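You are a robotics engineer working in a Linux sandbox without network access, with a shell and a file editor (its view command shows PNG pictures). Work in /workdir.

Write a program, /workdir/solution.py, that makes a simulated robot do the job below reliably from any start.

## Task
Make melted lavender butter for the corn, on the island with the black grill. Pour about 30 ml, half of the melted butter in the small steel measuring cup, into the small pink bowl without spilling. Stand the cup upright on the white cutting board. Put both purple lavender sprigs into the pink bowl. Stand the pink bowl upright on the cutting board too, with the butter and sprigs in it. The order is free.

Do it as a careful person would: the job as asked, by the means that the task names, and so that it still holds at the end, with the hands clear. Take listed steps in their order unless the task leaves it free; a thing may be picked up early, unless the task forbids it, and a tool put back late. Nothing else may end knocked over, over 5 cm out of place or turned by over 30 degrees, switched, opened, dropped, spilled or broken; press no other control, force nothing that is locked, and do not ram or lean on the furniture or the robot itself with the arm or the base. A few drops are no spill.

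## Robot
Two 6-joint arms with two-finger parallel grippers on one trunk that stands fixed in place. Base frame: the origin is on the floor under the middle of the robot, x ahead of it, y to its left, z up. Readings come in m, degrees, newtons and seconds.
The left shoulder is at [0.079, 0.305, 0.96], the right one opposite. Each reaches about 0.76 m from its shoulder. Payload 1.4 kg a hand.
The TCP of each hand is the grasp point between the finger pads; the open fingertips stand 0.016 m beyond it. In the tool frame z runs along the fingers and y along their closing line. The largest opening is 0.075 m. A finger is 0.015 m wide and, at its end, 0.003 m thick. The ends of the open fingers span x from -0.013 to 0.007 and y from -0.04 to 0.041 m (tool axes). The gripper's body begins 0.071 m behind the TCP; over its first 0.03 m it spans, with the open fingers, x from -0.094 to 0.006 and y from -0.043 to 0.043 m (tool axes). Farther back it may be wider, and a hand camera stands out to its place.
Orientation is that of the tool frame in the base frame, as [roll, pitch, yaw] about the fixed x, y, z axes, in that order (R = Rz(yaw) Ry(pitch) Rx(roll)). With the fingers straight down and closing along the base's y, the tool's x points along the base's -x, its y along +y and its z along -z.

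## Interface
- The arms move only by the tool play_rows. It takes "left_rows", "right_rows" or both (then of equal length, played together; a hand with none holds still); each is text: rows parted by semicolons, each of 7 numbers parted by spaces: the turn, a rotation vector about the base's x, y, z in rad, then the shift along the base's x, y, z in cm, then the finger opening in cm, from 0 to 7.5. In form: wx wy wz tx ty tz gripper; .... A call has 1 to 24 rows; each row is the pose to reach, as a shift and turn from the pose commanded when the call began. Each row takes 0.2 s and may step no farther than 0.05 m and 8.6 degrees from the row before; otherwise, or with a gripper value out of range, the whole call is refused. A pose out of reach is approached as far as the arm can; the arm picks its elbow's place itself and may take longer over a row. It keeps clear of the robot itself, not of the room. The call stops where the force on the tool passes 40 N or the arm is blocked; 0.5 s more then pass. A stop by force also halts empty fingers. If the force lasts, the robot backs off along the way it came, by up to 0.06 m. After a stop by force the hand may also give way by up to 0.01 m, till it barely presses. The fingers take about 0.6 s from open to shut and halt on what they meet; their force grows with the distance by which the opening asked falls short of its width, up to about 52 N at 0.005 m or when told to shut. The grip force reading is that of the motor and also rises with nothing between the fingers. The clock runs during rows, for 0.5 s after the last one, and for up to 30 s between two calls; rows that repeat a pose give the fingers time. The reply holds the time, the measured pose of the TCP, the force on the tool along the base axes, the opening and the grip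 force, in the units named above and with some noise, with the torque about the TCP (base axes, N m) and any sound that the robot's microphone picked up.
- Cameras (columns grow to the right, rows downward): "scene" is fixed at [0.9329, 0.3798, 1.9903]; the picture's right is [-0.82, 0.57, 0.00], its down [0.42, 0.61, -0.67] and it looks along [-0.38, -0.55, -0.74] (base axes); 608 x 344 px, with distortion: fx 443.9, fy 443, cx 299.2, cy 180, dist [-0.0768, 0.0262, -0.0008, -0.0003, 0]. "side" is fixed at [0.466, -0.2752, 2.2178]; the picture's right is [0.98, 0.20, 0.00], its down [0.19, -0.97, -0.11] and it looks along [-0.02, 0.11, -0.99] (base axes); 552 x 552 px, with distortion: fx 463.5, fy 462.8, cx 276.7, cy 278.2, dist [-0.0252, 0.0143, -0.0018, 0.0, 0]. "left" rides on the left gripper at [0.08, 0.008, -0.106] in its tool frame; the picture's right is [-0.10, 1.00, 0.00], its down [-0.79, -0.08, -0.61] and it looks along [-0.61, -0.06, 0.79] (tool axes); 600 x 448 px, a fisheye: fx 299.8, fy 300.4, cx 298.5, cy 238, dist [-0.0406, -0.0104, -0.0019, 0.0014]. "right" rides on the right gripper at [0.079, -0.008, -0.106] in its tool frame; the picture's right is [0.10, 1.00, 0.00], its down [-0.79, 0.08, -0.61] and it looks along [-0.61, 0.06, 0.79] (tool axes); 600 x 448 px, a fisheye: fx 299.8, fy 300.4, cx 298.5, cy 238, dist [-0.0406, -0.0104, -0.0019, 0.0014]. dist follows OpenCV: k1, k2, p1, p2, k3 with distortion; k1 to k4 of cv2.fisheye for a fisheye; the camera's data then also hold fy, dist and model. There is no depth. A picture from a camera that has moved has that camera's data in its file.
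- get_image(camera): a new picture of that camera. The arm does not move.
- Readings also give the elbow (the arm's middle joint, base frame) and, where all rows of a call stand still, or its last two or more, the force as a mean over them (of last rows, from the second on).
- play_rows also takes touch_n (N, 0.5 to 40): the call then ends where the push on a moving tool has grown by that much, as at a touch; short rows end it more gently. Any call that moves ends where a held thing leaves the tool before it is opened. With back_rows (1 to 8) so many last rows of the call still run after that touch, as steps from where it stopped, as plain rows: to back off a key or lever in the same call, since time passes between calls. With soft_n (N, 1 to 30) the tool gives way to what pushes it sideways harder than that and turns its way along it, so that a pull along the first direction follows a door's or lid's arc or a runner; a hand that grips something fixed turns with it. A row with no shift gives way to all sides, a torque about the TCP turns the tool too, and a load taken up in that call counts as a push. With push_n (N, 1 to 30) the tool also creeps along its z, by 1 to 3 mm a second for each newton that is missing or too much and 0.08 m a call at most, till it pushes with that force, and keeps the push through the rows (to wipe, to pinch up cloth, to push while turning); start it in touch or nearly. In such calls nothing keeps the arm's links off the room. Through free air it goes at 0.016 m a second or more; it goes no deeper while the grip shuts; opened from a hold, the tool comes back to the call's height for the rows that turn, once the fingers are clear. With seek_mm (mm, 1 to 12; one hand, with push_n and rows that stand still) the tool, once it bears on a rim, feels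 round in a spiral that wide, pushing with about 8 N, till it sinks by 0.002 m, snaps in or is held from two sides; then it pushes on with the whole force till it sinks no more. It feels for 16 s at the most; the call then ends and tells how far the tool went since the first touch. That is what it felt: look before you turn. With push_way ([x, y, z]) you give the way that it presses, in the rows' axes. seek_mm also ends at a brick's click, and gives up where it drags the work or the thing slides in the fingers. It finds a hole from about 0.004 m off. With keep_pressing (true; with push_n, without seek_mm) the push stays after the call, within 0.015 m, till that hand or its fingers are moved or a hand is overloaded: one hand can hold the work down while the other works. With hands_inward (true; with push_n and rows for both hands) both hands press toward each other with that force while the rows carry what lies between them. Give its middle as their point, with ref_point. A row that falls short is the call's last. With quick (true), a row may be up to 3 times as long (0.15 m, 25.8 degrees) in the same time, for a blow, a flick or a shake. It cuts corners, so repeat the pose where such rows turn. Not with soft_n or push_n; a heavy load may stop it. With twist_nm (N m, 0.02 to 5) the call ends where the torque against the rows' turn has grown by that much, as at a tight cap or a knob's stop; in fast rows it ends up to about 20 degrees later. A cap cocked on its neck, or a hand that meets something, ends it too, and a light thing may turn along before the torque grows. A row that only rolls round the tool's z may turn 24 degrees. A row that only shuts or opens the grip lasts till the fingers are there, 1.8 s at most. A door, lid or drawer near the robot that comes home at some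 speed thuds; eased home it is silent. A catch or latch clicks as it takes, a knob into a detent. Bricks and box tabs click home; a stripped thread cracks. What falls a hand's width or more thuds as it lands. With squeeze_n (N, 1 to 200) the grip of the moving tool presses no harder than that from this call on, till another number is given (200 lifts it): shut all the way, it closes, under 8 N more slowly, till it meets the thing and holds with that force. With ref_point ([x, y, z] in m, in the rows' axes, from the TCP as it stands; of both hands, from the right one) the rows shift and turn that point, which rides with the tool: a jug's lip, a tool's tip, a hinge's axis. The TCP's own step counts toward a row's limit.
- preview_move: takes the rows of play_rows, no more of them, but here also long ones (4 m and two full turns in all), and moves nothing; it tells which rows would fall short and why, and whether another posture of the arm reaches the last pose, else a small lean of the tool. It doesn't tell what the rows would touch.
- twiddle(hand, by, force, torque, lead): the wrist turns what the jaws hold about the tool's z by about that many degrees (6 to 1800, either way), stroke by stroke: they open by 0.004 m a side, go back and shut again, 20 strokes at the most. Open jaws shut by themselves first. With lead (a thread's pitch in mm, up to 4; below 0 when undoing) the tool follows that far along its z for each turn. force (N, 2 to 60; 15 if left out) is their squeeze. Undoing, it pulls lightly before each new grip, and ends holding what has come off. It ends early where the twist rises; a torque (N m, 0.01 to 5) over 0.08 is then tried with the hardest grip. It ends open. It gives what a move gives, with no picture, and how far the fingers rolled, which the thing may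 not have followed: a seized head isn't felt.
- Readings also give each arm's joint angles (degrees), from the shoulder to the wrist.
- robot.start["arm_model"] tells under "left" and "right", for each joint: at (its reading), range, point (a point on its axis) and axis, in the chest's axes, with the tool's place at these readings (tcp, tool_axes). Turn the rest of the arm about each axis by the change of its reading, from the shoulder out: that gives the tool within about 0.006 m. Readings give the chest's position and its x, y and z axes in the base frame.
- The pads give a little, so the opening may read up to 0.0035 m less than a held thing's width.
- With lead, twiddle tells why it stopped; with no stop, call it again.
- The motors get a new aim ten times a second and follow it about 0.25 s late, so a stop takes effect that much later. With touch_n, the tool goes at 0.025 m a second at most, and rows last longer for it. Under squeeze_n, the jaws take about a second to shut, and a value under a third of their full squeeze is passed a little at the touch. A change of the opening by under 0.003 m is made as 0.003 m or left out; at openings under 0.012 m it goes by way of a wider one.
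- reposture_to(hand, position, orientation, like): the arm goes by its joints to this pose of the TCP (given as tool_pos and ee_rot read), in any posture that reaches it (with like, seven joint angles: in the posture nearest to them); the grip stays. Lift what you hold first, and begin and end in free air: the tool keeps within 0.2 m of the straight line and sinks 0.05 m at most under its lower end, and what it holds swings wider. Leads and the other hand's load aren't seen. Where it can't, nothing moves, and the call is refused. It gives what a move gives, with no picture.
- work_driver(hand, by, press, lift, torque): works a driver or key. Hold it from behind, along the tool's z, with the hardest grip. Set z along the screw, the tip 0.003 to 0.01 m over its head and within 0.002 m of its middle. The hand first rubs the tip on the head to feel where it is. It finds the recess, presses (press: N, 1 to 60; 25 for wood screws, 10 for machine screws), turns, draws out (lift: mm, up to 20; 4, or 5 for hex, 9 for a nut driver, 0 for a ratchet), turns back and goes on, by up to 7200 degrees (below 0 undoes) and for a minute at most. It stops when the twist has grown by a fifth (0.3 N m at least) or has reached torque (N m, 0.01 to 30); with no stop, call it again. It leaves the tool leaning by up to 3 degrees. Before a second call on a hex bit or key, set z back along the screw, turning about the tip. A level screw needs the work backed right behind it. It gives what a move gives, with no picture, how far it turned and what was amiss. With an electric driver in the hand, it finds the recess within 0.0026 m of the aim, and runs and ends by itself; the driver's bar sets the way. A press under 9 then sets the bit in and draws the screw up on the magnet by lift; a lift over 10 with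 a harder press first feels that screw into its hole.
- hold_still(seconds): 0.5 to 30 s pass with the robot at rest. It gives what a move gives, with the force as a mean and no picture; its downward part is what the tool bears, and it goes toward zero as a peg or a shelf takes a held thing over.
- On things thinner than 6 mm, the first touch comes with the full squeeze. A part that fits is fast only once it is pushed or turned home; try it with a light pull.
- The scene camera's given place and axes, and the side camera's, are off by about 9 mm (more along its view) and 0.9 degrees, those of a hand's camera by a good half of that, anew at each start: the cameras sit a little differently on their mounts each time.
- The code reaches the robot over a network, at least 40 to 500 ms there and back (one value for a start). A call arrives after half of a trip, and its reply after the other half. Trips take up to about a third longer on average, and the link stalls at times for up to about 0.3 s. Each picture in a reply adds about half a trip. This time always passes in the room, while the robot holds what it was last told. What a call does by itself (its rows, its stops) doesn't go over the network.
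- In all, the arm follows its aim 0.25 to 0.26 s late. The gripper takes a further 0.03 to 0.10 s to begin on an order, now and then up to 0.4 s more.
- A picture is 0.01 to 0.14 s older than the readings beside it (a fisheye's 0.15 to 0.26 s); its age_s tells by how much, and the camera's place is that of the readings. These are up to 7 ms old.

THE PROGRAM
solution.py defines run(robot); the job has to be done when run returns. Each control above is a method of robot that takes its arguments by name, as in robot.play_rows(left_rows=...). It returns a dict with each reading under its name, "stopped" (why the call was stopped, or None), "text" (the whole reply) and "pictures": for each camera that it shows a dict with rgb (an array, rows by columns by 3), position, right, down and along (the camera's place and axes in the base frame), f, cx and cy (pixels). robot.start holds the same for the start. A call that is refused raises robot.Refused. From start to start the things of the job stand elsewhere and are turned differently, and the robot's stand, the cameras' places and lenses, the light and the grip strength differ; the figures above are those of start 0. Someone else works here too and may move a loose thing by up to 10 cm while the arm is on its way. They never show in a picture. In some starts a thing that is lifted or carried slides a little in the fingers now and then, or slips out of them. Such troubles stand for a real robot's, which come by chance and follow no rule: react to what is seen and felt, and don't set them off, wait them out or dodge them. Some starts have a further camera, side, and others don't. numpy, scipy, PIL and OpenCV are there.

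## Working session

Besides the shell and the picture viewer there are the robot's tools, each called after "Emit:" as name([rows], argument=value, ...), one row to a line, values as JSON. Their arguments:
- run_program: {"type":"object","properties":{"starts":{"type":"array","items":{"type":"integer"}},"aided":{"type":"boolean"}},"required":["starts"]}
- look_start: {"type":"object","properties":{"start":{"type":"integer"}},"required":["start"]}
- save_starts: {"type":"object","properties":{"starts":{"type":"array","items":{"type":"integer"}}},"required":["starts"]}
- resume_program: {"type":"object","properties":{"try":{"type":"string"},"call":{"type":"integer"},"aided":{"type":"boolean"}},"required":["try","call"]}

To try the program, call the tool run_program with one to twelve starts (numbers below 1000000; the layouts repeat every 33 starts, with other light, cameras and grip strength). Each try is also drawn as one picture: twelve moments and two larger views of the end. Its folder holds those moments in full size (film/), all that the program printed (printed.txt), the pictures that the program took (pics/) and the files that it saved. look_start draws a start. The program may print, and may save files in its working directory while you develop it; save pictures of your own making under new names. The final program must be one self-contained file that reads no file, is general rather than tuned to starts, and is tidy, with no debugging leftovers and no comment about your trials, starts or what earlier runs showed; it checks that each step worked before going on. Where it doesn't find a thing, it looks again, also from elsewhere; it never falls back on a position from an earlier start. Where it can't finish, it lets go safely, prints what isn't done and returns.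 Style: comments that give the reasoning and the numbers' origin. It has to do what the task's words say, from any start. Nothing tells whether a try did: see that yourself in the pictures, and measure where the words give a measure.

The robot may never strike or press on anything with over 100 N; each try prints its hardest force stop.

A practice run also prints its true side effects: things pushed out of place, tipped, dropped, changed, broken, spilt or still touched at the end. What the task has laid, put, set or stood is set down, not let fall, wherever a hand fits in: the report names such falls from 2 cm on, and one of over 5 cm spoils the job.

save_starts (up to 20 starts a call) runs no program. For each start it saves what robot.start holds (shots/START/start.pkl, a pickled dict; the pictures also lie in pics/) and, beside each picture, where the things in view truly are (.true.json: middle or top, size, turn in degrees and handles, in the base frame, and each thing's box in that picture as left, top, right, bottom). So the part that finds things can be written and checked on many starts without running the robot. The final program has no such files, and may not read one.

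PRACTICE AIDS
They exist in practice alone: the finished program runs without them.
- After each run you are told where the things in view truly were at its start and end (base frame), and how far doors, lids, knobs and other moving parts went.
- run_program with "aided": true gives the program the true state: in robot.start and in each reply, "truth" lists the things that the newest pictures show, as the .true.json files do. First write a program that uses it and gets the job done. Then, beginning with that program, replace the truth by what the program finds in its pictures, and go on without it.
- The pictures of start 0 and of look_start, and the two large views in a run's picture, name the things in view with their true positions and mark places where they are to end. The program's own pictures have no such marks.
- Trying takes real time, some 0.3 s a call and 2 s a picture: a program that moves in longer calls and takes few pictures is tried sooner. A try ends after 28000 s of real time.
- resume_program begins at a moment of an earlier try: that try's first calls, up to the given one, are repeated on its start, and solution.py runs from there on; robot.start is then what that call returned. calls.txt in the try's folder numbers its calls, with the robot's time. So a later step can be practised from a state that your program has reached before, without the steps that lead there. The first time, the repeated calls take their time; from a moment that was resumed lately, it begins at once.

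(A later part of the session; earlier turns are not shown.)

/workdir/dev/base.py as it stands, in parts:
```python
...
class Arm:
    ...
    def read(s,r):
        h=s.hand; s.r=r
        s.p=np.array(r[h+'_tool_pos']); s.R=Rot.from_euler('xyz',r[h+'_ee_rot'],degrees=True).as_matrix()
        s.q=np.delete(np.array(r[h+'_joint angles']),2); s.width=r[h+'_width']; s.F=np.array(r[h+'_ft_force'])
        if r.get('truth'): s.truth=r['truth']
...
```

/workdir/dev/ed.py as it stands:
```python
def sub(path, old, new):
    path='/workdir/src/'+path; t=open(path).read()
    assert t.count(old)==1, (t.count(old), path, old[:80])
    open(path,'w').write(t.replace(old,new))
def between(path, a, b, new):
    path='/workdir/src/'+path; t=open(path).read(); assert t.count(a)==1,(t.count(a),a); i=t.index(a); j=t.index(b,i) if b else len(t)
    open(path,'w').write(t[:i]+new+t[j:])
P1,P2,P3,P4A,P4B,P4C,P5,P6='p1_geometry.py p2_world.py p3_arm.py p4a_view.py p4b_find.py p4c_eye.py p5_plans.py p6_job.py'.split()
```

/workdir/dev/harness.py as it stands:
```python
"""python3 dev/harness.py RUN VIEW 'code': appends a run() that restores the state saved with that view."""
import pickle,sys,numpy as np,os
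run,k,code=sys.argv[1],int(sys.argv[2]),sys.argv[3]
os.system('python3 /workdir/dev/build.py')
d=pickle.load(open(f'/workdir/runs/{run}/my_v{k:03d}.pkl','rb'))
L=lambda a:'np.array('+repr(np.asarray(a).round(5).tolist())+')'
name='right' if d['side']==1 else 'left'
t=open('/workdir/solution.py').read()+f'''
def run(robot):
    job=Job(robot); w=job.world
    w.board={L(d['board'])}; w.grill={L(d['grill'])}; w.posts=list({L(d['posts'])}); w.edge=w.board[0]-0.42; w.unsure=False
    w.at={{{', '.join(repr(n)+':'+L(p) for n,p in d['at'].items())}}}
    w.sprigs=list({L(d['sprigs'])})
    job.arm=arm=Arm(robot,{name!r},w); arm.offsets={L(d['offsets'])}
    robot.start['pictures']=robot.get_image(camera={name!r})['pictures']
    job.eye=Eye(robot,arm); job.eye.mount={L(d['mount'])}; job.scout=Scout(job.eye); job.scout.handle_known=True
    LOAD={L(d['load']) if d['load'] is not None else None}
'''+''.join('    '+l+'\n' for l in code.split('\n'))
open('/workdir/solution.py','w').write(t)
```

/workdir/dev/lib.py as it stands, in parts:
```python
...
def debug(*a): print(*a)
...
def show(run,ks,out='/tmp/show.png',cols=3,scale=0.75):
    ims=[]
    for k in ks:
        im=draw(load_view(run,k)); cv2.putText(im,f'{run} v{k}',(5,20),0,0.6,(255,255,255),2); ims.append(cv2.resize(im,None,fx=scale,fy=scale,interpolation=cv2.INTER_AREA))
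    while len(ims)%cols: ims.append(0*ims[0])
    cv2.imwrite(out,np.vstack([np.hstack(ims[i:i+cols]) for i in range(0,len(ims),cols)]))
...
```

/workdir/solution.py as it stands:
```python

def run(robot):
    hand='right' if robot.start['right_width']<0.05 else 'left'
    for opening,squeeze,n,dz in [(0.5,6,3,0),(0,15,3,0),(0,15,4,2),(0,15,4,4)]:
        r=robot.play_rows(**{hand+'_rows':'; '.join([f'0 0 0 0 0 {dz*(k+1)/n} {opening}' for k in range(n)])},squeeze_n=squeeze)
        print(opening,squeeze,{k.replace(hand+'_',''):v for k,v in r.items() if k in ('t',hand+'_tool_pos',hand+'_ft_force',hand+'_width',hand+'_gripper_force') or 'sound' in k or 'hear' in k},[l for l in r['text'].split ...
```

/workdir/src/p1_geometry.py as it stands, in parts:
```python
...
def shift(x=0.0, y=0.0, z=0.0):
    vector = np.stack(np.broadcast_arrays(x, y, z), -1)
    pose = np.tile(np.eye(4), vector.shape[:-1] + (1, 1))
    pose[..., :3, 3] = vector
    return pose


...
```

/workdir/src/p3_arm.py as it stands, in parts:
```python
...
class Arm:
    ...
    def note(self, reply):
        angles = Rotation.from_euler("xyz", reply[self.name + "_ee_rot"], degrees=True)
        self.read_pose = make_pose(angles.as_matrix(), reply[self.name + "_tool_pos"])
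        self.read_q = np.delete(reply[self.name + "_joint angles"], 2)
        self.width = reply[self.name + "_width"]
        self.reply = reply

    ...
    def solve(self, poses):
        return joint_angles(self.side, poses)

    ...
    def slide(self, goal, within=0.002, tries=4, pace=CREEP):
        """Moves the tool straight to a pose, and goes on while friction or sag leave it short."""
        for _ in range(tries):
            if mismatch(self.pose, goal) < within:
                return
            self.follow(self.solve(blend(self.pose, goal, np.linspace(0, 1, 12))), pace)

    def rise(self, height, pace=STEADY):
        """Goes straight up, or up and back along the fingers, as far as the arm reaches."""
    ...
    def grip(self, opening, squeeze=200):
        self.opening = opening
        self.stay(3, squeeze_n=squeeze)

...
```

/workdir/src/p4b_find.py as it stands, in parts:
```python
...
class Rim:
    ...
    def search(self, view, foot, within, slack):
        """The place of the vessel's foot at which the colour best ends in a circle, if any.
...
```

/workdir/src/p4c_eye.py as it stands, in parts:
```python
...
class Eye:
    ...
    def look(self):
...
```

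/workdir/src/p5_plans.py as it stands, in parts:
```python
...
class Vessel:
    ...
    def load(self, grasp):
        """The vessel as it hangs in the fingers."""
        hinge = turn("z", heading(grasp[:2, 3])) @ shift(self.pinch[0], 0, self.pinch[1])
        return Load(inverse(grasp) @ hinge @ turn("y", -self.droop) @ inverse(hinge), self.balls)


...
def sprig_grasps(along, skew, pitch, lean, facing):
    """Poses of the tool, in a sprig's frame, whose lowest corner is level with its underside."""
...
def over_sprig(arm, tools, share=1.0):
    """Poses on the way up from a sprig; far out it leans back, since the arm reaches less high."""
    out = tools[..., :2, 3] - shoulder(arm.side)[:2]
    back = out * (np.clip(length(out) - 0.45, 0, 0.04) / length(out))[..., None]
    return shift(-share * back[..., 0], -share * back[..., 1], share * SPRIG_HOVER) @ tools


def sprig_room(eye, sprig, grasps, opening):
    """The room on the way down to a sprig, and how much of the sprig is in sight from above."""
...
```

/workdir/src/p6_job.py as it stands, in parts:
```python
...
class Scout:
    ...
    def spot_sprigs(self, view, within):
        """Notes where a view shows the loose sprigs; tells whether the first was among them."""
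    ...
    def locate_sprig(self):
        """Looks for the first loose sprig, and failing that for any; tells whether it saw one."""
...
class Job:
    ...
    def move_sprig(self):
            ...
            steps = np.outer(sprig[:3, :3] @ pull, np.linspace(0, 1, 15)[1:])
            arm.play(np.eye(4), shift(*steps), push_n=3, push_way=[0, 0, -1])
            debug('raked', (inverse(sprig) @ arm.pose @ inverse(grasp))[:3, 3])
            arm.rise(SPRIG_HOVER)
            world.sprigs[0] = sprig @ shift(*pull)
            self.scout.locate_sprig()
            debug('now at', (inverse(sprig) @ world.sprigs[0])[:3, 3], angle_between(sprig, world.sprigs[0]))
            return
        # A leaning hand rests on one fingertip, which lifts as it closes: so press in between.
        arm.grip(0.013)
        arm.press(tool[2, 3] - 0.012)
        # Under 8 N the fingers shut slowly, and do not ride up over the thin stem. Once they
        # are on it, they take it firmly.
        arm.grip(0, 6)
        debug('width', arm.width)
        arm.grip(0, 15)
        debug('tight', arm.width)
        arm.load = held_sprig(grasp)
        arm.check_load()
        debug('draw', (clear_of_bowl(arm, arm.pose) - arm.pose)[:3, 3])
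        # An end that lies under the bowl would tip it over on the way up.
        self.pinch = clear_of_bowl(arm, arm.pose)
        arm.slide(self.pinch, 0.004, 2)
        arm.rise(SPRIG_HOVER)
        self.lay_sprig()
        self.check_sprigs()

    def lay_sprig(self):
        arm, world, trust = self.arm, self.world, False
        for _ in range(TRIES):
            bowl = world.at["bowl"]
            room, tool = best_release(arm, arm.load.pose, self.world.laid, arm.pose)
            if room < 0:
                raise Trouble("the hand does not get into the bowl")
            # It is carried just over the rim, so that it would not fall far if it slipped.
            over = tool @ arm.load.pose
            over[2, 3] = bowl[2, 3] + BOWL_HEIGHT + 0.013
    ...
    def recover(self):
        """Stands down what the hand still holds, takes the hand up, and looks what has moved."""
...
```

Emit:
resume_program(try="044_start440", call=165)

```text
start 440: the program ran to its end; ended at 311 s after 4 calls; force stops 0; side effects: lavender sprig broken; lavender sprig is still touched; picture: runs/054_start440/film.png
truly, at the start (base frame, m): measuring cup middle [0.474, -0.272, 0.946], turned -104.0 degrees; small bowl middle [0.482, -0.064, 0.957], turned -90.0 degrees; cutting board top [0.716, -0.302, 0.924], turned 90.0 degrees; lavender sprig middle [0.328, -0.052, 0.924], turned 55.0 degrees; pink bowl top [0.482, -0.064, 0.927], turned -90.0 degrees; lavender sprig middle [0.393, -0.162, 0.924], turned -91.0 degrees; dish towel middle [0.449, -0.604, 0.938], its own corners [[0.524, -0.567, 0.934], [0.523, -0.638, 0.927], [0.542, -0.637, 0.939], [0.554, -0.59, 0.926]], 20% lying open; teaspoon middle [0.325, -0.233, 0.928], turned -83.0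 degrees; jar cap middle [0.525, -0.509, 1.032], turned 117.0 degrees; electric grill cord middle [0.449, 0.634, 0.93]; lavender jar middle [0.525, -0.509, 0.976], turned 117.0 degrees; corn cob middle [0.428, 0.198, 1.077], turned -90.0 degrees; corn cob middle [0.504, 0.226, 1.076], turned 90.0 degrees; grill plate middle [0.542, 0.228, 1.048], turned 90.0 degrees; chicken thigh middle [0.603, 0.318, 1.066]; electric grill plug middle [0.4, 0.833, 1.015], turned 0.0 degrees
truly, at the end (base frame, m): measuring cup middle [0.658, -0.432, 0.95], turned -68.0 degrees; small bowl middle [0.482, -0.064, 0.957], turned -90.0 degrees; cutting board top [0.716, -0.302, 0.924], turned 90.0 degrees; lavender sprig middle [0.481, -0.066, 0.96], turned 43.0 degrees; pink bowl top [0.482, -0.064, 0.927], turned -90.0 degrees; lavender sprig middle [0.391, -0.161, 0.979], turned -93.0 degrees; teaspoon middle [0.325, -0.233, 0.928], turned -83.0 degrees; electric grill cord middle [0.449, 0.634, 0.93]; corn cob middle [0.428, 0.198, 1.077], turned -90.0 degrees; chicken drumstick middle [0.579, 0.146, 1.066]; cutting board middle [0.716, -0.302, 0.922], turned 89.0 degrees; corn cob middle [0.504, 0.226, 1.076], turned 90.0 degrees; lavender jar middle [0.525, -0.509, 0.976], turned 117.0 degrees; jar cap middle [0.525, -0.509, 1.032], turned 117.0 degrees; grill plate middle [0.542, 0.228, 1.048], turned 90.0 degrees; chicken thigh middle [0.603, 0.318, 1.066]
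0.5 6 {'t': 306.5, 'tool_pos': [0.3917, -0.1501, 0.9353], 'ft_force': [-0.8, -1.0, 1.0], 'width': 0.0046, 'gripper_force': 0.9} ['stopped in row 3 (right hand): the held thing left the tool; the commanded pose is now the measured one']
0 15 {'t': 308.4, 'tool_pos': [0.3918, -0.1501, 0.9352], 'ft_force': [-1.3, 0.0, 0.8], 'width': 0.0026, 'gripper_force': 18.6} []
0 15 {'t': 309.8, 'tool_pos': [0.3905, -0.1504, 0.949], 'ft_force': [0.2, 0.2, -2.8], 'width': 0.0026, 'gripper_force': 18.9} []
0 15 {'t': 311.2, 'tool_pos': [0.3919, -0.1505, 0.99], 'ft_force': [-0.4, -0.5, -2.8], 'width': 0.0026, 'gripper_force': 19.7} []
```

```bash
cd /workdir; grep -h -A1 "\] width" runs/04[014]_*/log.txt | grep -B1 tight | grep -v '^--' | awk '{print $NF}' | paste - - | sort | uniq -c | awk '{printf "%s:%s/%s  ",$1,$2,$3}'
```

```text
1:0.0/0.0  1:0.0007/0.0007  1:0.0036/0.0034  1:0.0039/0.0039  1:0.004/0.0036  1:0.0048/0.0045  1:0.0048/0.005  1:0.005/0.0045  1:0.005/0.0047  1:0.0051/0.0051  1:0.0052/0.0049  2:0.0053/0.0049  1:0.0053/0.005  1:0.0053/0.0051  2:0.0054/0.0051  1:0.0055/0.0052  1:0.0056/0.0052  2:0.0056/0.0053  1:0.0057/0.0055  5:0.0058/0.0054  5:0.0059/0.0056  1:0.0059/0.0057  1:0.0059/0.0059  4:0.006/0.0056  4:0.006/0.0057  1:0.006/0.0058  1:0.0061/0.0036  1:0.0061/0.0038  1:0.0061/0.0042  2:0.0061/0.0057  5:0.0061/0.0058  2:0.0061/0.0061  1:0.0062/0.0046  1:0.0062/0.0047  2:0.0062/0.0057  2:0.0062/0.0059  2:0.0062/0.0062  1:0.0063/0.0059  2:0.0064/0.0061  1:0.0064/0.0064  1:0.0065/0.0042  4:0.0065/0.0065  1:0.0067/0.0067  
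```

```bash
cd /workdir; python3 - <<'EOF'
import glob,re,collections
rows=[]
for f in sorted(glob.glob('runs/0[2-4]*/log.txt')):
    plan=None;w=None;pr=None
    for l in open(f):
        m=re.search(r'along skew pitch lean \[(.*?)\] (.*)',l)
        if m: plan=[float(x) for x in m.group(1).split()]
        m=re.search(r'\] pressed \[(.*?)\]',l)
        if m: pr=[float(x) for x in m.group(1).split()]
        m=re.search(r'\] width (\S+)',l)
        if m: w=float(m.group(1))
        m=re.search(r'\] tight (\S+)',l)
        if m and plan: rows.append((plan,pr,w,float(m.group(1)),f.split('/')[1]))
print(len(rows))
by=collections.defaultdict(list)
for plan,pr,w,t,r in rows: by[plan[2]+0].append((round(w*1e4),round(t*1e4),int(plan[3]),int(plan[1])))
for p in sorted(by): print(p,' '.join(f'{a}/{b}'+(f'(l{c})' if c else '')+(f'(s{d})' if d else '') for a,b,c,d in sorted(by[p])))
EOF
```

```text
148
-20.0 48/45 55/52 56/52(s-15) 58/54(s-15) 62/59 63/59(s-15)
-10.0 36/34 39/39(l-8)(s-30) 49/46 51/48 53/49 56/53 58/54 58/54 58/58 61/59 61/61 62/60(l4)(s30)
0.0 53/49(l4)(s30) 57/55
10.0 32/29(l8) 42/40 46/46 53/49 54/51(l8) 55/51 55/51 58/54 58/54 60/56 60/57 60/57 61/42(l8) 61/58 61/58 62/62 64/64 65/61
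20.0 0/0 52/49 54/51 54/53 56/53 57/53 58/54 58/56 58/58 59/55 59/56 59/56 59/56 59/56(l8)(s-15) 59/58 60/56 60/57 61/36 61/38 61/57 61/58 61/58 61/61 61/61 62/57 62/57 62/57 62/58 62/59 63/61 65/42 65/46 65/61 65/65 65/65 66/66 67/67
30.0 48/50 50/45 51/49 53/50 53/51 54/50 56/53(l-4) 58/54 59/57 60/56 60/57 60/58 61/58(l-8) 62/42 62/46 62/58 62/62 63/59 65/65 65/65 65/65
40.0 7/7(l-8) 37/37 40/36(l4) 41/37 46/44 50/47 51/49(l-4) 51/51 53/50 53/51 54/50 54/51(l-4) 56/52(l-8) 57/53(l-4) 57/55(l-4) 57/55 58/54(l-8) 58/54(l-8) 58/54(l-8) 58/54(l-4) 59/55(l-4) 59/56(l-8) 59/56(l-8) 59/56 59/59(l-8) 59/59(l-8) 60/56 60/56 60/56 60/57 60/57 61/36 61/40(l-8) 61/46 61/57(l-4) 61/57 61/58(l-8) 61/58 61/58 61/58 61/58 61/61(l4) 62/47(l-4) 63/59 63/63(l-4) 64/61(l-8) 64/61 65/61(l-8) 65/65 65/65 65/65(l8) 71/54
```

```bash
cd /workdir; cat > /tmp/pinch_code.txt <<'EOF'
job.poured=30; w.laid=[0]; w.sprigs=w.sprigs[:1]
rng=np.random.default_rng(SEED); scout=job.scout
for trial in range(N):
    for _ in range(200):
        along,skew,pitch,lean=rng.choice([-0.012,0,0.012]),rng.choice([0,0,0,15,-15]),rng.choice([-20,-10,0,10,20,30,40]),rng.choice([0,0,0,4,-4,8,-8])
        if pitch>20: skew=0
        grasp=sprig_grasps(np.array(along),np.array(skew),np.array(pitch),np.array(lean),np.array(rng.choice([0,180])))
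        room,seen=sprig_room(job.eye,w.sprigs[0],grasp,SPRIG_OPENING)
        if room>0.005 and seen>0.5: break
    try:
        arm.opening=SPRIG_OPENING
        arm.go(arm.solve(over_sprig(arm,w.sprigs[0]@grasp)))
        if not scout.spot_sprigs(job.eye.look(),0.1): scout.locate_sprig(); arm.go(arm.solve(over_sprig(arm,w.sprigs[0]@grasp)))
        tool=w.sprigs[0]@grasp
        arm.slide(over_sprig(arm,tool,0.35),0.01,1,STEADY)
        arm.slide(shift(z=0.018)@tool,0.0015)
        arm.press(tool[2,3]-0.012)
        out=[]
        def note(): out.append(f"{arm.width*1e4:.0f}/{arm.reply[arm.name+'_gripper_force']:.0f}")
        for opening,squeeze,press in STEPS:
            try:
                arm.grip(opening,squeeze)
                if press: arm.press(tool[2,3]-0.012)
            except Trouble: out.append('LEFT')
            note()
        try:
            arm.slide(shift(z=0.03)@tool,0.004,1,STEADY); note()
            arm.slide(shift(z=0.005)@tool,0.002,2)
        except Trouble: out.append('LOST')
        print(int(along*1000),skew,pitch,lean,*out)
        arm.grip(0.016); arm.rise(0.05)
    except Trouble as t:
        print('trouble',t); job.recover()
EOF
cat > dev/pinch.sh <<'EOF'
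#!/bin/bash
code=$(sed -e "s/SEED/$1/; s/range(N)/range($2)/; s/STEPS/$3/" /tmp/pinch_code.txt)
python3 /workdir/dev/harness.py 044_start440 31 "$code"
EOF
chmod +x dev/pinch.sh; dev/pinch.sh 1 24 "[(0.013,200,1),(0.0075,200,1),(0.005,200,0),(0,15,0)]"
```

```text
(no output)
```

Emit:
resume_program(try="044_start440", call=156)

```text
start 440: the program crashed; ended at 690 s after 225 calls; force stops 1, the hardest at 40 N; side effects: lavender sprig broken; picture: runs/055_start440/film.png
truly, at the start (base frame, m): measuring cup middle [0.474, -0.272, 0.946], turned -104.0 degrees; small bowl middle [0.482, -0.064, 0.957], turned -90.0 degrees; cutting board top [0.716, -0.302, 0.924], turned 90.0 degrees; lavender sprig middle [0.328, -0.052, 0.924], turned 55.0 degrees; pink bowl top [0.482, -0.064, 0.927], turned -90.0 degrees; lavender sprig middle [0.393, -0.162, 0.924], turned -91.0 degrees; dish towel middle [0.449, -0.604, 0.938], its own corners [[0.524, -0.567, 0.934], [0.523, -0.638, 0.927], [0.542, -0.637, 0.939], [0.554, -0.59, 0.926]], 20% lying open; teaspoon middle [0.325, -0.233, 0.928], turned -83.0 degrees; jar cap middle [0.525, -0.509, 1.032], turned 117.0 degrees; electric grill cord middle [0.449, 0.634, 0.93]; lavender jar middle [0.525, -0.509, 0.976], turned 117.0 degrees; corn cob middle [0.428, 0.198, 1.077], turned -90.0 degrees; corn cob middle [0.504, 0.226, 1.076], turned 90.0 degrees; grill plate middle [0.542, 0.228, 1.048], turned 90.0 degrees; chicken thigh middle [0.603, 0.318, 1.066]; electric grill plug middle [0.4, 0.833, 1.015], turned 0.0 degrees
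truly, at the end (base frame, m): measuring cup middle [0.658, -0.432, 0.95], turned -68.0 degrees; small bowl middle [0.482, -0.064, 0.957], turned -90.0 degrees; cutting board top [0.716, -0.302, 0.924], turned 90.0 degrees; lavender sprig middle [0.481, -0.066, 0.96], turned 43.0 degrees; pink bowl top [0.482, -0.064, 0.927], turned -90.0 degrees; lavender sprig middle [0.398, -0.162, 0.922], turned -89.0 degrees; jar cap middle [0.525, -0.509, 1.032], turned 117.0 degrees; dish towel middle [0.449, -0.604, 0.938], its own corners [[0.524, -0.567, 0.934], [0.523, -0.638, 0.927], [0.542, -0.637, 0.939], [0.554, -0.59, 0.926]], 20% lying open; lavender jar middle [0.525, -0.509, 0.976], turned 117.0 degrees; large mug middle [0.626, -0.66, 0.982], turned -54.0 degrees; electric grill cord middle [0.449, 0.634, 0.93]; corn cob middle [0.428, 0.198, 1.077], turned -90.0 degrees; corn cob middle [0.504, 0.226, 1.076], turned 90.0 degrees; grill plate middle [0.542, 0.228, 1.048], turned 90.0 degrees; chicken thigh middle [0.603, 0.318, 1.066]; electric grill plug middle [0.4, 0.833, 1.015], turned 0.0 degrees
12 0 -10 8 127/0 77/1 LEFT 57/1 32/18 32/18
12 0 30 4 133/0 66/1 66/0 31/19 31/19
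-12 15 -20 0 131/1 85/1 52/2 LEFT 0/20 0/21
0 0 40 8 131/1 83/1 49/0 25/20 25/18
0 0 0 0 126/0 72/1 46/0 30/18 30/18
0 0 30 0 131/1 83/1 49/1 16/19 16/18
Traceback (most recent call last):
  File "solution.py", line 2312, in run
    if not scout.spot_sprigs(job.eye.look(),0.1): scout.locate_sprig(); arm.go(arm.solve(over_sprig(arm,w.sprigs[0]@grasp)))
                                                                                                        ~~~~~~~~^^^
IndexError: list index out of range
```

```bash
cd /workdir/dev; ls ../runs/055_start440/ | tr '\n' ' '; python3 -c "
from lib import *
show('055_start440',[0,1,2,5,6,7],scale=0.7)
"
```

```text
calls.txt film film.png log.txt my_v000.pkl my_v001.pkl my_v002.pkl my_v003.pkl my_v004.pkl my_v005.pkl my_v006.pkl my_v007.pkl my_v008.pkl my_v009.pkl my_v010.pkl my_v011.pkl my_v012.pkl my_v013.pkl my_v014.pkl my_v015.pkl my_v016.pkl my_v017.pkl my_v018.pkl my_v019.pkl my_v020.pkl my_v021.pkl my_v022.pkl my_v023.pkl my_v024.pkl my_v025.pkl my_v026.pkl my_v027.pkl my_v028.pkl my_v029.pkl my_v030.pkl my_v031.pkl my_v032.pkl my_v033.pkl my_v034.pkl my_v035.pkl my_v036.pkl my_v037.pkl pics printed.txt solution.py 
```

View /tmp/show.png

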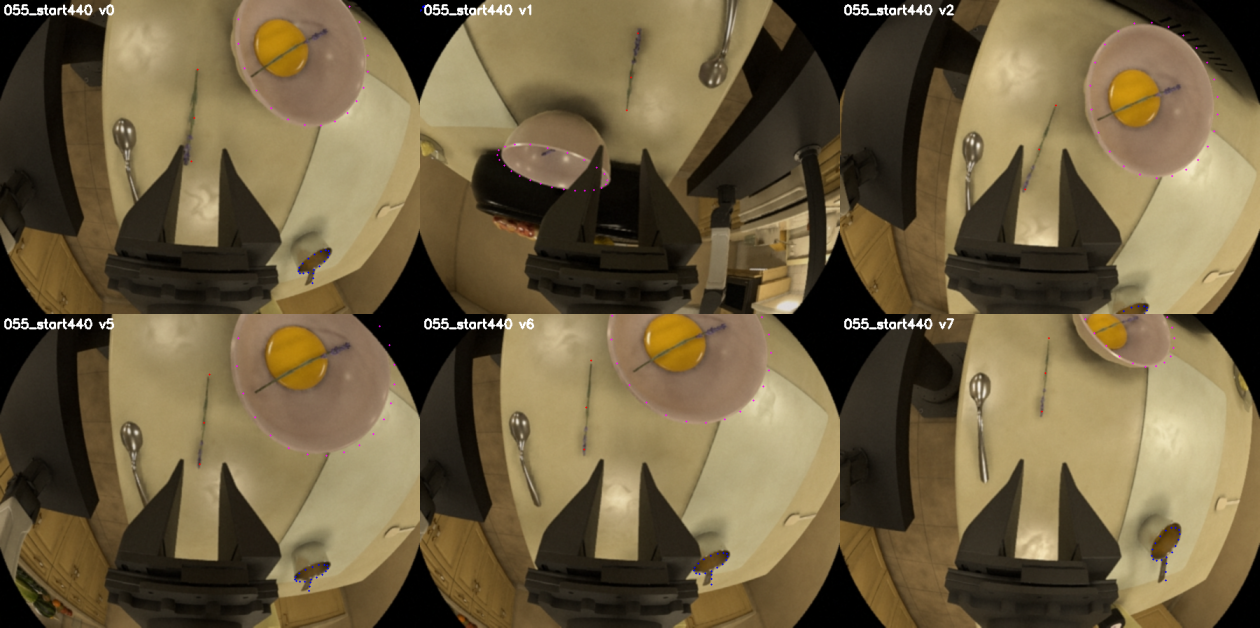

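```bash
cd /workdir; sed -i 's/except Trouble: out.append(.LEFT.)/except Trouble as t: out.append("LEFT" if "left the tool" in str(t) else str(t)[:60])/; s/    try:\n        arm.opening/XX/' /tmp/pinch_code.txt; sed -i 's/^for trial in range(N):/for trial in range(N):\n    if not w.sprigs: break/; s/scout.locate_sprig(); arm.go(arm.solve(over_sprig(arm,w.sprigs\[0\]@grasp)))/print("unseen")/' /tmp/pinch_code.txt;  dev/pinch.sh 1 20 "[(0.013,200,1),(0.005,6,0)]"
```

```text
(no output)
```

Emit:
resume_program(try="044_start440", call=156)

```text
start 440: the program ran to its end; ended at 816 s after 334 calls; force stops 0; side effects: lavender sprig broken; picture: runs/056_start440/film.png
truly, at the start (base frame, m): measuring cup middle [0.474, -0.272, 0.946], turned -104.0 degrees; small bowl middle [0.482, -0.064, 0.957], turned -90.0 degrees; cutting board top [0.716, -0.302, 0.924], turned 90.0 degrees; lavender sprig middle [0.328, -0.052, 0.924], turned 55.0 degrees; pink bowl top [0.482, -0.064, 0.927], turned -90.0 degrees; lavender sprig middle [0.393, -0.162, 0.924], turned -91.0 degrees; dish towel middle [0.449, -0.604, 0.938], its own corners [[0.524, -0.567, 0.934], [0.523, -0.638, 0.927], [0.542, -0.637, 0.939], [0.554, -0.59, 0.926]], 20% lying open; teaspoon middle [0.325, -0.233, 0.928], turned -83.0 degrees; jar cap middle [0.525, -0.509, 1.032], turned 117.0 degrees; electric grill cord middle [0.449, 0.634, 0.93]; lavender jar middle [0.525, -0.509, 0.976], turned 117.0 degrees; corn cob middle [0.428, 0.198, 1.077], turned -90.0 degrees; corn cob middle [0.504, 0.226, 1.076], turned 90.0 degrees; grill plate middle [0.542, 0.228, 1.048], turned 90.0 degrees; chicken thigh middle [0.603, 0.318, 1.066]; electric grill plug middle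 [0.4, 0.833, 1.015], turned 0.0 degrees
truly, at the end (base frame, m): measuring cup middle [0.658, -0.432, 0.95], turned -68.0 degrees; small bowl middle [0.482, -0.064, 0.957], turned -90.0 degrees; cutting board top [0.716, -0.302, 0.924], turned 90.0 degrees; lavender sprig middle [0.481, -0.066, 0.96], turned 43.0 degrees; pink bowl top [0.482, -0.064, 0.927], turned -90.0 degrees; lavender sprig middle [0.394, -0.17, 0.923], turned -48.0 degrees; teaspoon middle [0.325, -0.233, 0.928], turned -83.0 degrees; electric grill cord middle [0.449, 0.634, 0.93]; corn cob middle [0.428, 0.198, 1.077], turned -90.0 degrees; cutting board middle [0.716, -0.302, 0.922], turned 89.0 degrees; lavender jar middle [0.525, -0.509, 0.976], turned 117.0 degrees; jar cap middle [0.525, -0.509, 1.032], turned 117.0 degrees; corn cob middle [0.504, 0.226, 1.076], turned 90.0 degrees; chicken drumstick middle [0.579, 0.146, 1.066]; grill plate middle [0.542, 0.228, 1.048], turned 90.0 degrees; chicken thigh middle [0.603, 0.318, 1.066]
12 0 -10 8 127/0 LEFT 48/0 49/1
12 0 30 4 130/0 55/0 53/0
unseen
-12 15 -20 0 134/0 59/1 59/0
0 0 40 8 129/0 51/0 51/0
-12 15 0 4 133/1 59/0 57/0
0 0 30 0 127/0 48/1 47/1
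0 0 30 8 127/0 52/1 52/0
12 0 -10 4 133/0 55/2 55/2
-12 0 30 8 134/0 59/0 59/0
0 0 -10 8 127/0 59/1 59/0
-12 15 -10 0 129/1 57/0 57/0
-12 0 30 8 127/0 46/1 46/1
-12 0 0 8 125/0 57/0 57/0
0 0 20 0 127/1 48/0 47/0
trouble a pose was out of the arm's reach
-12 0 40 0 127/1 46/0 46/1
-12 0 0 0 127/1 43/4 43/4
0 0 20 -4 133/0 46/2 46/2
-12 0 10 8 135/0 60/0 60/0
12 0 40 -4 127/0 68/22 68/22
```

```bash
cd /workdir; dev/pinch.sh 2 16 "[(0.013,200,1),(0.005,200,0)]"
```

```text
(no output)
```

Emit:
resume_program(try="044_start440", call=156)

```text
start 440: the program ran to its end; ended at 712 s after 274 calls; force stops 0; side effects: lavender sprig broken; picture: runs/057_start440/film.png
truly, at the start (base frame, m): measuring cup middle [0.474, -0.272, 0.946], turned -104.0 degrees; small bowl middle [0.482, -0.064, 0.957], turned -90.0 degrees; cutting board top [0.716, -0.302, 0.924], turned 90.0 degrees; lavender sprig middle [0.328, -0.052, 0.924], turned 55.0 degrees; pink bowl top [0.482, -0.064, 0.927], turned -90.0 degrees; lavender sprig middle [0.393, -0.162, 0.924], turned -91.0 degrees; dish towel middle [0.449, -0.604, 0.938], its own corners [[0.524, -0.567, 0.934], [0.523, -0.638, 0.927], [0.542, -0.637, 0.939], [0.554, -0.59, 0.926]], 20% lying open; teaspoon middle [0.325, -0.233, 0.928], turned -83.0 degrees; jar cap middle [0.525, -0.509, 1.032], turned 117.0 degrees; electric grill cord middle [0.449, 0.634, 0.93]; lavender jar middle [0.525, -0.509, 0.976], turned 117.0 degrees; corn cob middle [0.428, 0.198, 1.077], turned -90.0 degrees; corn cob middle [0.504, 0.226, 1.076], turned 90.0 degrees; grill plate middle [0.542, 0.228, 1.048], turned 90.0 degrees; chicken thigh middle [0.603, 0.318, 1.066]; electric grill plug middle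 [0.4, 0.833, 1.015], turned 0.0 degrees
truly, at the end (base frame, m): measuring cup middle [0.658, -0.432, 0.95], turned -68.0 degrees; small bowl middle [0.482, -0.064, 0.957], turned -90.0 degrees; cutting board top [0.716, -0.302, 0.924], turned 90.0 degrees; lavender sprig middle [0.481, -0.066, 0.96], turned 43.0 degrees; pink bowl top [0.482, -0.064, 0.927], turned -90.0 degrees; lavender sprig middle [0.369, -0.167, 0.921], turned -95.0 degrees; teaspoon middle [0.325, -0.233, 0.928], turned -83.0 degrees; electric grill cord middle [0.449, 0.634, 0.93]; corn cob middle [0.428, 0.198, 1.077], turned -90.0 degrees; corn cob middle [0.504, 0.226, 1.076], turned 90.0 degrees; cutting board middle [0.716, -0.302, 0.922], turned 89.0 degrees; lavender jar middle [0.525, -0.509, 0.976], turned 117.0 degrees; chicken drumstick middle [0.579, 0.146, 1.066]; jar cap middle [0.525, -0.509, 1.032], turned 117.0 degrees; grill plate middle [0.542, 0.228, 1.048], turned 90.0 degrees; chicken thigh middle [0.603, 0.318, 1.066]
12 0 -20 0 130/1 LEFT 44/35 44/35
12 0 40 0 134/1 55/4 53/3
-12 0 40 -8 133/0 48/3 48/2
unseen
12 0 0 0 127/0 48/3 48/3
unseen
12 15 -20 4 129/0 59/0 59/0
12 0 30 -4 126/0 53/0 53/0
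0 0 20 4 134/0 47/0 47/0
12 0 10 0 130/2 LEFT 29/60 29/60
unseen
-12 0 -20 4 130/1 60/0 59/0
unseen
0 15 20 4 130/0 44/2 43/2
12 15 0 0 137/2 52/0 52/0
unseen
12 -15 0 0 133/0 49/3 49/2
12 0 30 0 130/0 47/4 47/4
-12 0 10 0 130/1 44/3 44/2
12 0 -20 8 134/1 49/0 49/0
0 -15 0 4 130/1 60/0 59/0
```

```bash
cd /workdir; dev/pinch.sh 1 12 "[(0.013,200,1),(0,2,0)]"; python3 - <<'EOF'
import json,glob
for t in json.load(open(glob.glob('/workdir/shots/0/pics/*scene.true.json')[0]))['things']:
    if 'sprig' in t['name']: print(t)
EOF
```

```text
{'name': 'lavender sprig', 'centre': [0.32, -0.194, 0.924], 'size': [0.114, 0.008, 0.009], 'yaw': 44.0, 'tilt': 0, 'foot_top_z': [0.92, 0.929], 'box': [358, 196, 363, 225]}
{'name': 'lavender sprig', 'centre': [0.38, -0.239, 0.924], 'size': [0.114, 0.008, 0.009], 'yaw': -85.0, 'tilt': 0, 'foot_top_z': [0.92, 0.929]}
```

Emit:
resume_program(try="044_start440", call=156)

```text
start 440: the program ran to its end; ended at 625 s after 203 calls; force stops 1, the hardest at 40 N; side effects: lavender sprig broken; picture: runs/058_start440/film.png
truly, at the start (base frame, m): measuring cup middle [0.474, -0.272, 0.946], turned -104.0 degrees; small bowl middle [0.482, -0.064, 0.957], turned -90.0 degrees; cutting board top [0.716, -0.302, 0.924], turned 90.0 degrees; lavender sprig middle [0.328, -0.052, 0.924], turned 55.0 degrees; pink bowl top [0.482, -0.064, 0.927], turned -90.0 degrees; lavender sprig middle [0.393, -0.162, 0.924], turned -91.0 degrees; dish towel middle [0.449, -0.604, 0.938], its own corners [[0.524, -0.567, 0.934], [0.523, -0.638, 0.927], [0.542, -0.637, 0.939], [0.554, -0.59, 0.926]], 20% lying open; teaspoon middle [0.325, -0.233, 0.928], turned -83.0 degrees; jar cap middle [0.525, -0.509, 1.032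], turned 117.0 degrees; electric grill cord middle [0.449, 0.634, 0.93]; lavender jar middle [0.525, -0.509, 0.976], turned 117.0 degrees; corn cob middle [0.428, 0.198, 1.077], turned -90.0 degrees; corn cob middle [0.504, 0.226, 1.076], turned 90.0 degrees; grill plate middle [0.542, 0.228, 1.048], turned 90.0 degrees; chicken thigh middle [0.603, 0.318, 1.066]; electric grill plug middle [0.4, 0.833, 1.015], turned 0.0 degrees
truly, at the end (base frame, m): measuring cup middle [0.658, -0.432, 0.95], turned -68.0 degrees; small bowl middle [0.482, -0.064, 0.957], turned -90.0 degrees; cutting board top [0.716, -0.302, 0.924], turned 90.0 degrees; lavender sprig middle [0.481, -0.066, 0.96], turned 43.0 degrees; pink bowl top [0.482, -0.064, 0.927], turned -90.0 degrees; lavender sprig middle [0.399, -0.164, 0.922], turned -85.0 degrees; teaspoon middle [0.325, -0.233, 0.928], turned -83.0 degrees; electric grill cord middle [0.449, 0.634, 0.93]; corn cob middle [0.428, 0.198, 1.077], turned -90.0 degrees; chicken drumstick middle [0.579, 0.146, 1.066]; cutting board middle [0.716, -0.302, 0.922], turned 89.0 degrees; corn cob middle [0.504, 0.226, 1.076], turned 90.0 degrees; grill plate middle [0.542, 0.228, 1.048], turned 90.0 degrees; lavender jar middle [0.525, -0.509, 0.976], turned 117.0 degrees; chicken thigh middle [0.652, 0.141, 1.065]; jar cap middle [0.525, -0.509, 1.032], turned 117.0 degrees
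unseen
12 0 -10 8 127/0 42/6 42/6
12 0 30 4 133/1 30/6 30/7
unseen
-12 15 -20 0 131/0 29/6 29/6
unseen
0 0 40 8 129/1 the arm was stopped: stopped in row 1 (right hand): the forc 3/0 1/0
unseen
0 0 0 0 133/0 87/1 18/60
0 0 30 0 133/1 22/6 22/6
unseen
-12 0 30 8 133/0 21/6 21/6
0 0 40 0 133/1 23/5 23/4
0 0 30 0 133/1 23/4 23/4
unseen
12 0 -20 4 134/0 23/4 23/4
unseen
12 0 30 4 134/0 22/5 22/4
unseen
-12 0 0 8 133/0 22/5 22/5
```

```bash
cd /workdir; python3 - <<'EOF'
t=open('/tmp/pinch_code.txt').read()
t=t.replace("        if pitch>20: skew=0\n","        if pitch>20: skew=0\n        along,skew,pitch,lean=ALONG[trial],0,10,0\n").replace("rng=np","ALONG=[0.048,0.042,0.036,0.030,0.024,0.018,0.012,-0.012,-0.024,-0.036]; rng=np")
open('/tmp/pinch_code2.txt','w').write(t)
EOF
sed 's/pinch_code.txt/pinch_code2.txt/' dev/pinch.sh > dev/pinch2.sh; chmod +x dev/pinch2.sh; dev/pinch2.sh 1 10 "[(0.013,200,1),(0,6,0)]"
```

```text
(no output)
```

Emit:
resume_program(try="044_start440", call=156)

```text
start 440: the program ran to its end; ended at 513 s after 160 calls; force stops 0; side effects: lavender sprig broken; picture: runs/059_start440/film.png
truly, at the start (base frame, m): measuring cup middle [0.474, -0.272, 0.946], turned -104.0 degrees; small bowl middle [0.482, -0.064, 0.957], turned -90.0 degrees; cutting board top [0.716, -0.302, 0.924], turned 90.0 degrees; lavender sprig middle [0.328, -0.052, 0.924], turned 55.0 degrees; pink bowl top [0.482, -0.064, 0.927], turned -90.0 degrees; lavender sprig middle [0.393, -0.162, 0.924], turned -91.0 degrees; dish towel middle [0.449, -0.604, 0.938], its own corners [[0.524, -0.567, 0.934], [0.523, -0.638, 0.927], [0.542, -0.637, 0.939], [0.554, -0.59, 0.926]], 20% lying open; teaspoon middle [0.325, -0.233, 0.928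], turned -83.0 degrees; jar cap middle [0.525, -0.509, 1.032], turned 117.0 degrees; electric grill cord middle [0.449, 0.634, 0.93]; lavender jar middle [0.525, -0.509, 0.976], turned 117.0 degrees; corn cob middle [0.428, 0.198, 1.077], turned -90.0 degrees; corn cob middle [0.504, 0.226, 1.076], turned 90.0 degrees; grill plate middle [0.542, 0.228, 1.048], turned 90.0 degrees; chicken thigh middle [0.603, 0.318, 1.066]; electric grill plug middle [0.4, 0.833, 1.015], turned 0.0 degrees
truly, at the end (base frame, m): measuring cup middle [0.658, -0.432, 0.95], turned -68.0 degrees; small bowl middle [0.496, -0.062, 0.957], turned -89.0 degrees; cutting board top [0.716, -0.302, 0.924], turned 90.0 degrees; lavender sprig middle [0.495, -0.063, 0.959], turned 41.0 degrees; pink bowl top [0.496, -0.062, 0.927], turned -89.0 degrees; lavender sprig middle [0.389, -0.163, 0.924], turned -93.0 degrees; teaspoon middle [0.325, -0.233, 0.928], turned -83.0 degrees; electric grill cord middle [0.449, 0.634, 0.93]; corn cob middle [0.428, 0.198, 1.077], turned -90.0 degrees; chicken drumstick middle [0.579, 0.146, 1.066]; corn cob middle [0.504, 0.226, 1.076], turned 90.0 degrees; chicken thigh middle [0.652, 0.141, 1.065]; cutting board middle [0.716, -0.302, 0.922], turned 89.0 degrees; grill plate middle [0.542, 0.228, 1.048], turned 90.0 degrees; electric grill middle [0.542, 0.228, 0.98], turned 90.0 degrees; chicken thigh middle [0.603, 0.318, 1.066]
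48 0 10 0 127/0 38/50 46/8
42 0 10 0 127/1 46/8 46/8
36 0 10 0 126/0 38/9 38/9
30 0 10 0 129/1 34/22 34/21
24 0 10 0 135/1 38/8 38/7
unseen
18 0 10 0 127/0 39/6 39/6
12 0 10 0 127/1 27/19 26/19
-12 0 10 0 133/0 0/27 0/26
-24 0 10 0 127/0 0/44 0/45
-36 0 10 0 129/0 5/42 5/42
```

```bash
cd /workdir; python3 - <<'EOF'
import glob,re,collections
out=[]
for f in sorted(glob.glob('runs/0[2-4]*/log.txt')):
    w=None;ws=[];cup=[]
    L=open(f).read().splitlines()
    for i,l in enumerate(L):
        m=re.search(r'\] width (\S+)',l)
        if m:
            w=float(m.group(1))
            if not (i+1<len(L) and 'tight' in L[i+1]): cup.append(round(w*1e4))
        m=re.search(r'\] tight (\S+)',l)
        if m: ws.append((round(w*1e4),round(float(m.group(1))*1e4)))
    if len(ws)>1: out.append((min(a for a,b in ws if a>10),f.split('/')[1].replace('_start','_'),ws,cup))
out.sort()
print(' | '.join(f"{r} "+' '.join(f'{a}/{b}' for a,b in ws)+f' c{cup}' for _,r,ws,cup in out))
EOF
```

```text
037_318 65/65 61/36 32/29 c[72, 40, 47] | 044_440 0/0 40/36 36/34 c[55, 61] | 032_246 37/37 61/58 c[68, 68] | 040_400 64/64 39/39 c[67, 71] | 033_246 61/58 41/37 61/58 c[71, 68] | 033_250 57/53 42/40 59/55 c[53, 49] | 032_245 46/46 65/46 c[52, 52, 62] | 032_247 53/51 46/44 c[66, 57] | 044_429 60/57 48/45 c[63, 63] | 044_431 48/50 64/61 c[62, 48] | 037_285 59/56 49/46 c[73, 66] | 041_414 54/51 50/47 c[61, 73] | 041_422 50/45 57/55 c[70, 65] | 032_249 51/49 51/49 c[62, 70] | 038_384 62/57 51/48 c[70, 73] | 044_432 51/51 62/59 c[51, 66] | 040_408 53/49 52/49 c[75, 65] | 032_239 53/50 57/53 c[50, 69] | 037_252 59/55 53/49 c[55, 53] | 041_423 62/57 7/7 53/51 c[70, 77] | 044_428 53/50 61/42 c[53, 54] | 044_430 61/57 53/49 c[53, 68] | 032_248 61/61 54/50 c[66, 64] | 034_256 61/61 54/50 c[53, 66] | 034_263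 54/51 60/57 c[51, 50] | 038_351 54/53 58/54 c[62, 72] | 040_407 54/51 56/53 c[58, 61] | 033_247 55/51 55/51 57/55 c[73, 55] | 040_409 64/61 55/52 c[55, 70] | 032_244 56/52 65/61 c[56, 74] | 034_261 63/59 56/53 c[53, 73] | 040_404 56/53 59/56 c[53, 59] | 041_416 56/52 59/59 c[74, 56] | 032_250 57/55 61/57 c[59, 68] | 032_242 65/61 58/54 c[51, 53, 53, 70] | 034_257 65/65 58/54 c[75, 51] | 034_259 58/54 58/58 c[58, 70] | 034_260 58/56 62/58 c[72, 73] | 038_318 65/61 58/58 c[68, 65] | 040_401 58/54 58/54 c[58, 70] | 040_403 65/65 58/54 c[75, 58] | 041_413 58/54 61/61 c[61, 58] | 042_403 71/54 58/54 c[71] | 043_403 65/65 58/54 c[65] | 044_433 58/54 61/58 c[76, 61] | 034_254 59/58 61/58 c[59, 65] | 034_258 59/56 59/59 c[71, 56] | 040_402 59/56 59/56 c[77, 65] | 040_406 62/62 59/56 c[73, 76, 76] | 041_421 59/56 60/56 c[63, 69] | 044_425 65/42 59/57 c[76, 73] | 032_243 60/56 61/58 c[73, 61] | 034_253 60/57 60/56 c[72, 68] | 040_405 67/67 60/57 c[60, 65] | 041_412 61/58 60/56 c[77, 58] | 041_420 60/56 60/56 c[52, 68] | 044_424 60/57 60/57 c[55, 70] | 032_251 63/63 61/40 c[74, 59] | 034_255 65/65 61/46 c[68, 65] | 041_403 65/65 61/58 c[82, 48] | 041_418 65/65 61/36 c[68, 68] | 041_419 61/38 61/57 c[57, 72] | 044_426 61/58 61/58 c[54, 58] | 044_427 63/59 61/61 c[65, 72] | 034_262 62/58 62/42 c[58, 76] | 037_265 66/66 62/60 c[50, 52] | 040_410 62/62 62/57 c[51, 76] | 040_411 62/46 65/65 c[65, 70] | 041_415 62/47 62/59 c[65, 50] | 032_235 63/61 63/59 c[67, 69]
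```

```bash
cd /workdir; dev/pinch.sh 3 10 "[(0.013,200,1),(0.0062,200,0),(0,6,0)]"
```

```text
(no output)
```

Emit:
resume_program(try="044_start440", call=156)

```text
start 440: the program ran to its end; ended at 556 s after 176 calls; force stops 0; side effects: lavender sprig broken; picture: runs/060_start440/film.png
truly, at the start (base frame, m): measuring cup middle [0.474, -0.272, 0.946], turned -104.0 degrees; small bowl middle [0.482, -0.064, 0.957], turned -90.0 degrees; cutting board top [0.716, -0.302, 0.924], turned 90.0 degrees; lavender sprig middle [0.328, -0.052, 0.924], turned 55.0 degrees; pink bowl top [0.482, -0.064, 0.927], turned -90.0 degrees; lavender sprig middle [0.393, -0.162, 0.924], turned -91.0 degrees; dish towel middle [0.449, -0.604, 0.938], its own corners [[0.524, -0.567, 0.934], [0.523, -0.638, 0.927], [0.542, -0.637, 0.939], [0.554, -0.59, 0.926]], 20% lying open; teaspoon middle [0.325, -0.233, 0.928], turned -83.0 degrees; jar cap middle [0.525, -0.509, 1.032], turned 117.0 degrees; electric grill cord middle [0.449, 0.634, 0.93]; lavender jar middle [0.525, -0.509, 0.976], turned 117.0 degrees; corn cob middle [0.428, 0.198, 1.077], turned -90.0 degrees; corn cob middle [0.504, 0.226, 1.076], turned 90.0 degrees; grill plate middle [0.542, 0.228, 1.048], turned 90.0 degrees; chicken thigh middle [0.603, 0.318, 1.066]; electric grill plug middle [0.4, 0.833, 1.015], turned 0.0 degrees
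truly, at the end (base frame, m): measuring cup middle [0.658, -0.432, 0.95], turned -68.0 degrees; small bowl middle [0.482, -0.064, 0.957], turned -90.0 degrees; cutting board top [0.716, -0.302, 0.924], turned 90.0 degrees; lavender sprig middle [0.481, -0.066, 0.96], turned 43.0 degrees; pink bowl top [0.482, -0.064, 0.927], turned -90.0 degrees; lavender sprig middle [0.398, -0.16, 0.923], turned -77.0 degrees; teaspoon middle [0.325, -0.233, 0.928], turned -83.0 degrees; electric grill cord middle [0.449, 0.634, 0.93]; corn cob middle [0.428, 0.198, 1.077], turned -90.0 degrees; cutting board middle [0.716, -0.302, 0.922], turned 89.0 degrees; chicken drumstick middle [0.579, 0.146, 1.066]; corn cob middle [0.504, 0.226, 1.076], turned 90.0 degrees; lavender jar middle [0.525, -0.509, 0.976], turned 117.0 degrees; jar cap middle [0.525, -0.509, 1.032], turned 117.0 degrees; grill plate middle [0.542, 0.228, 1.048], turned 90.0 degrees; chicken thigh middle [0.603, 0.318, 1.066]
12 0 -10 0 127/0 70/10 70/9 70/9
0 15 20 0 131/0 68/3 42/9 42/9
unseen
0 0 -10 4 133/0 64/0 39/9 39/10
unseen
0 15 -10 0 133/2 66/2 21/29 21/29
12 0 0 0 135/2 66/0 51/10 51/9
unseen
-12 0 10 4 133/1 65/1 14/27 14/26
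unseen
12 0 -20 8 135/0 70/0 16/21 16/20
unseen
0 0 -10 8 126/1 72/0 18/10 18/10
unseen
0 0 -20 0 130/1 62/2 16/30 16/30
unseen
0 0 -20 0 129/2 60/2 16/34 16/33
```

```bash
cd /workdir; python3 - <<'EOF'
import sys; sys.path.insert(0,'/workdir/dev')
from ed import *
sub(P3,'''        self.width = reply[self.name + "_width"]
''','''        self.width, self.squeeze = reply[self.name + "_width"], reply[self.name + "_gripper_force"]
''')
sub(P6,'''        # A leaning hand rests on one fingertip, which lifts as it closes: so press in between.
        arm.grip(0.013)
        arm.press(tool[2, 3] - 0.012)
        # Under 8 N the fingers shut slowly, and do not ride up over the thin stem. Once they
        # are on it, they take it firmly.
        arm.grip(0, 6)
        debug('width', arm.width)
        arm.grip(0, 15)
        debug('tight', arm.width)
''','''        self.shut_on_sprig(tool[2, 3] - 0.012)
''')
sub(P6,'''    def lay_sprig(self):
''','''    def shut_on_sprig(self, lowest):
        arm = self.arm
        # Told to shut, the fingers meet so thin a stem with their full force, which can crush it.
        # So they are first sent to a little less than its 6.5 mm, till they feel it.
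        for opening in (0.0058, 0.0055, 0.0052):
            # A leaning hand rests on one fingertip, which lifts as it closes: press in between.
            arm.grip(0.013)
            arm.press(lowest)
            arm.grip(opening)
            debug('touch', opening, arm.width, arm.squeeze)
            if arm.squeeze > 5:
                break
        arm.grip(0, 6)
        debug('tight', arm.width, arm.squeeze)

    def lay_sprig(self):
''')
t=open('/tmp/pinch_code.txt').read()
a=t.index("        for opening,squeeze,press in STEPS:"); b=t.index("        try:\n            arm.slide(shift(z=0.03)")
t=t[:a]+'''        g0=arm.grip
        def g(o,s=200):
            try: g0(o,s)
            except Trouble as t: out.append("LEFT" if "left the tool" in str(t) else str(t)[:60])
            if o<0.01: note()
        arm.grip=g
        job.shut_on_sprig(tool[2,3]-0.012)
        arm.grip=g0
'''+t[b:]
open('/tmp/pinch_code2.txt','w').write(t)
EOF
dev/pinch2.sh 3 14 "x"
```

```text
(no output)
```

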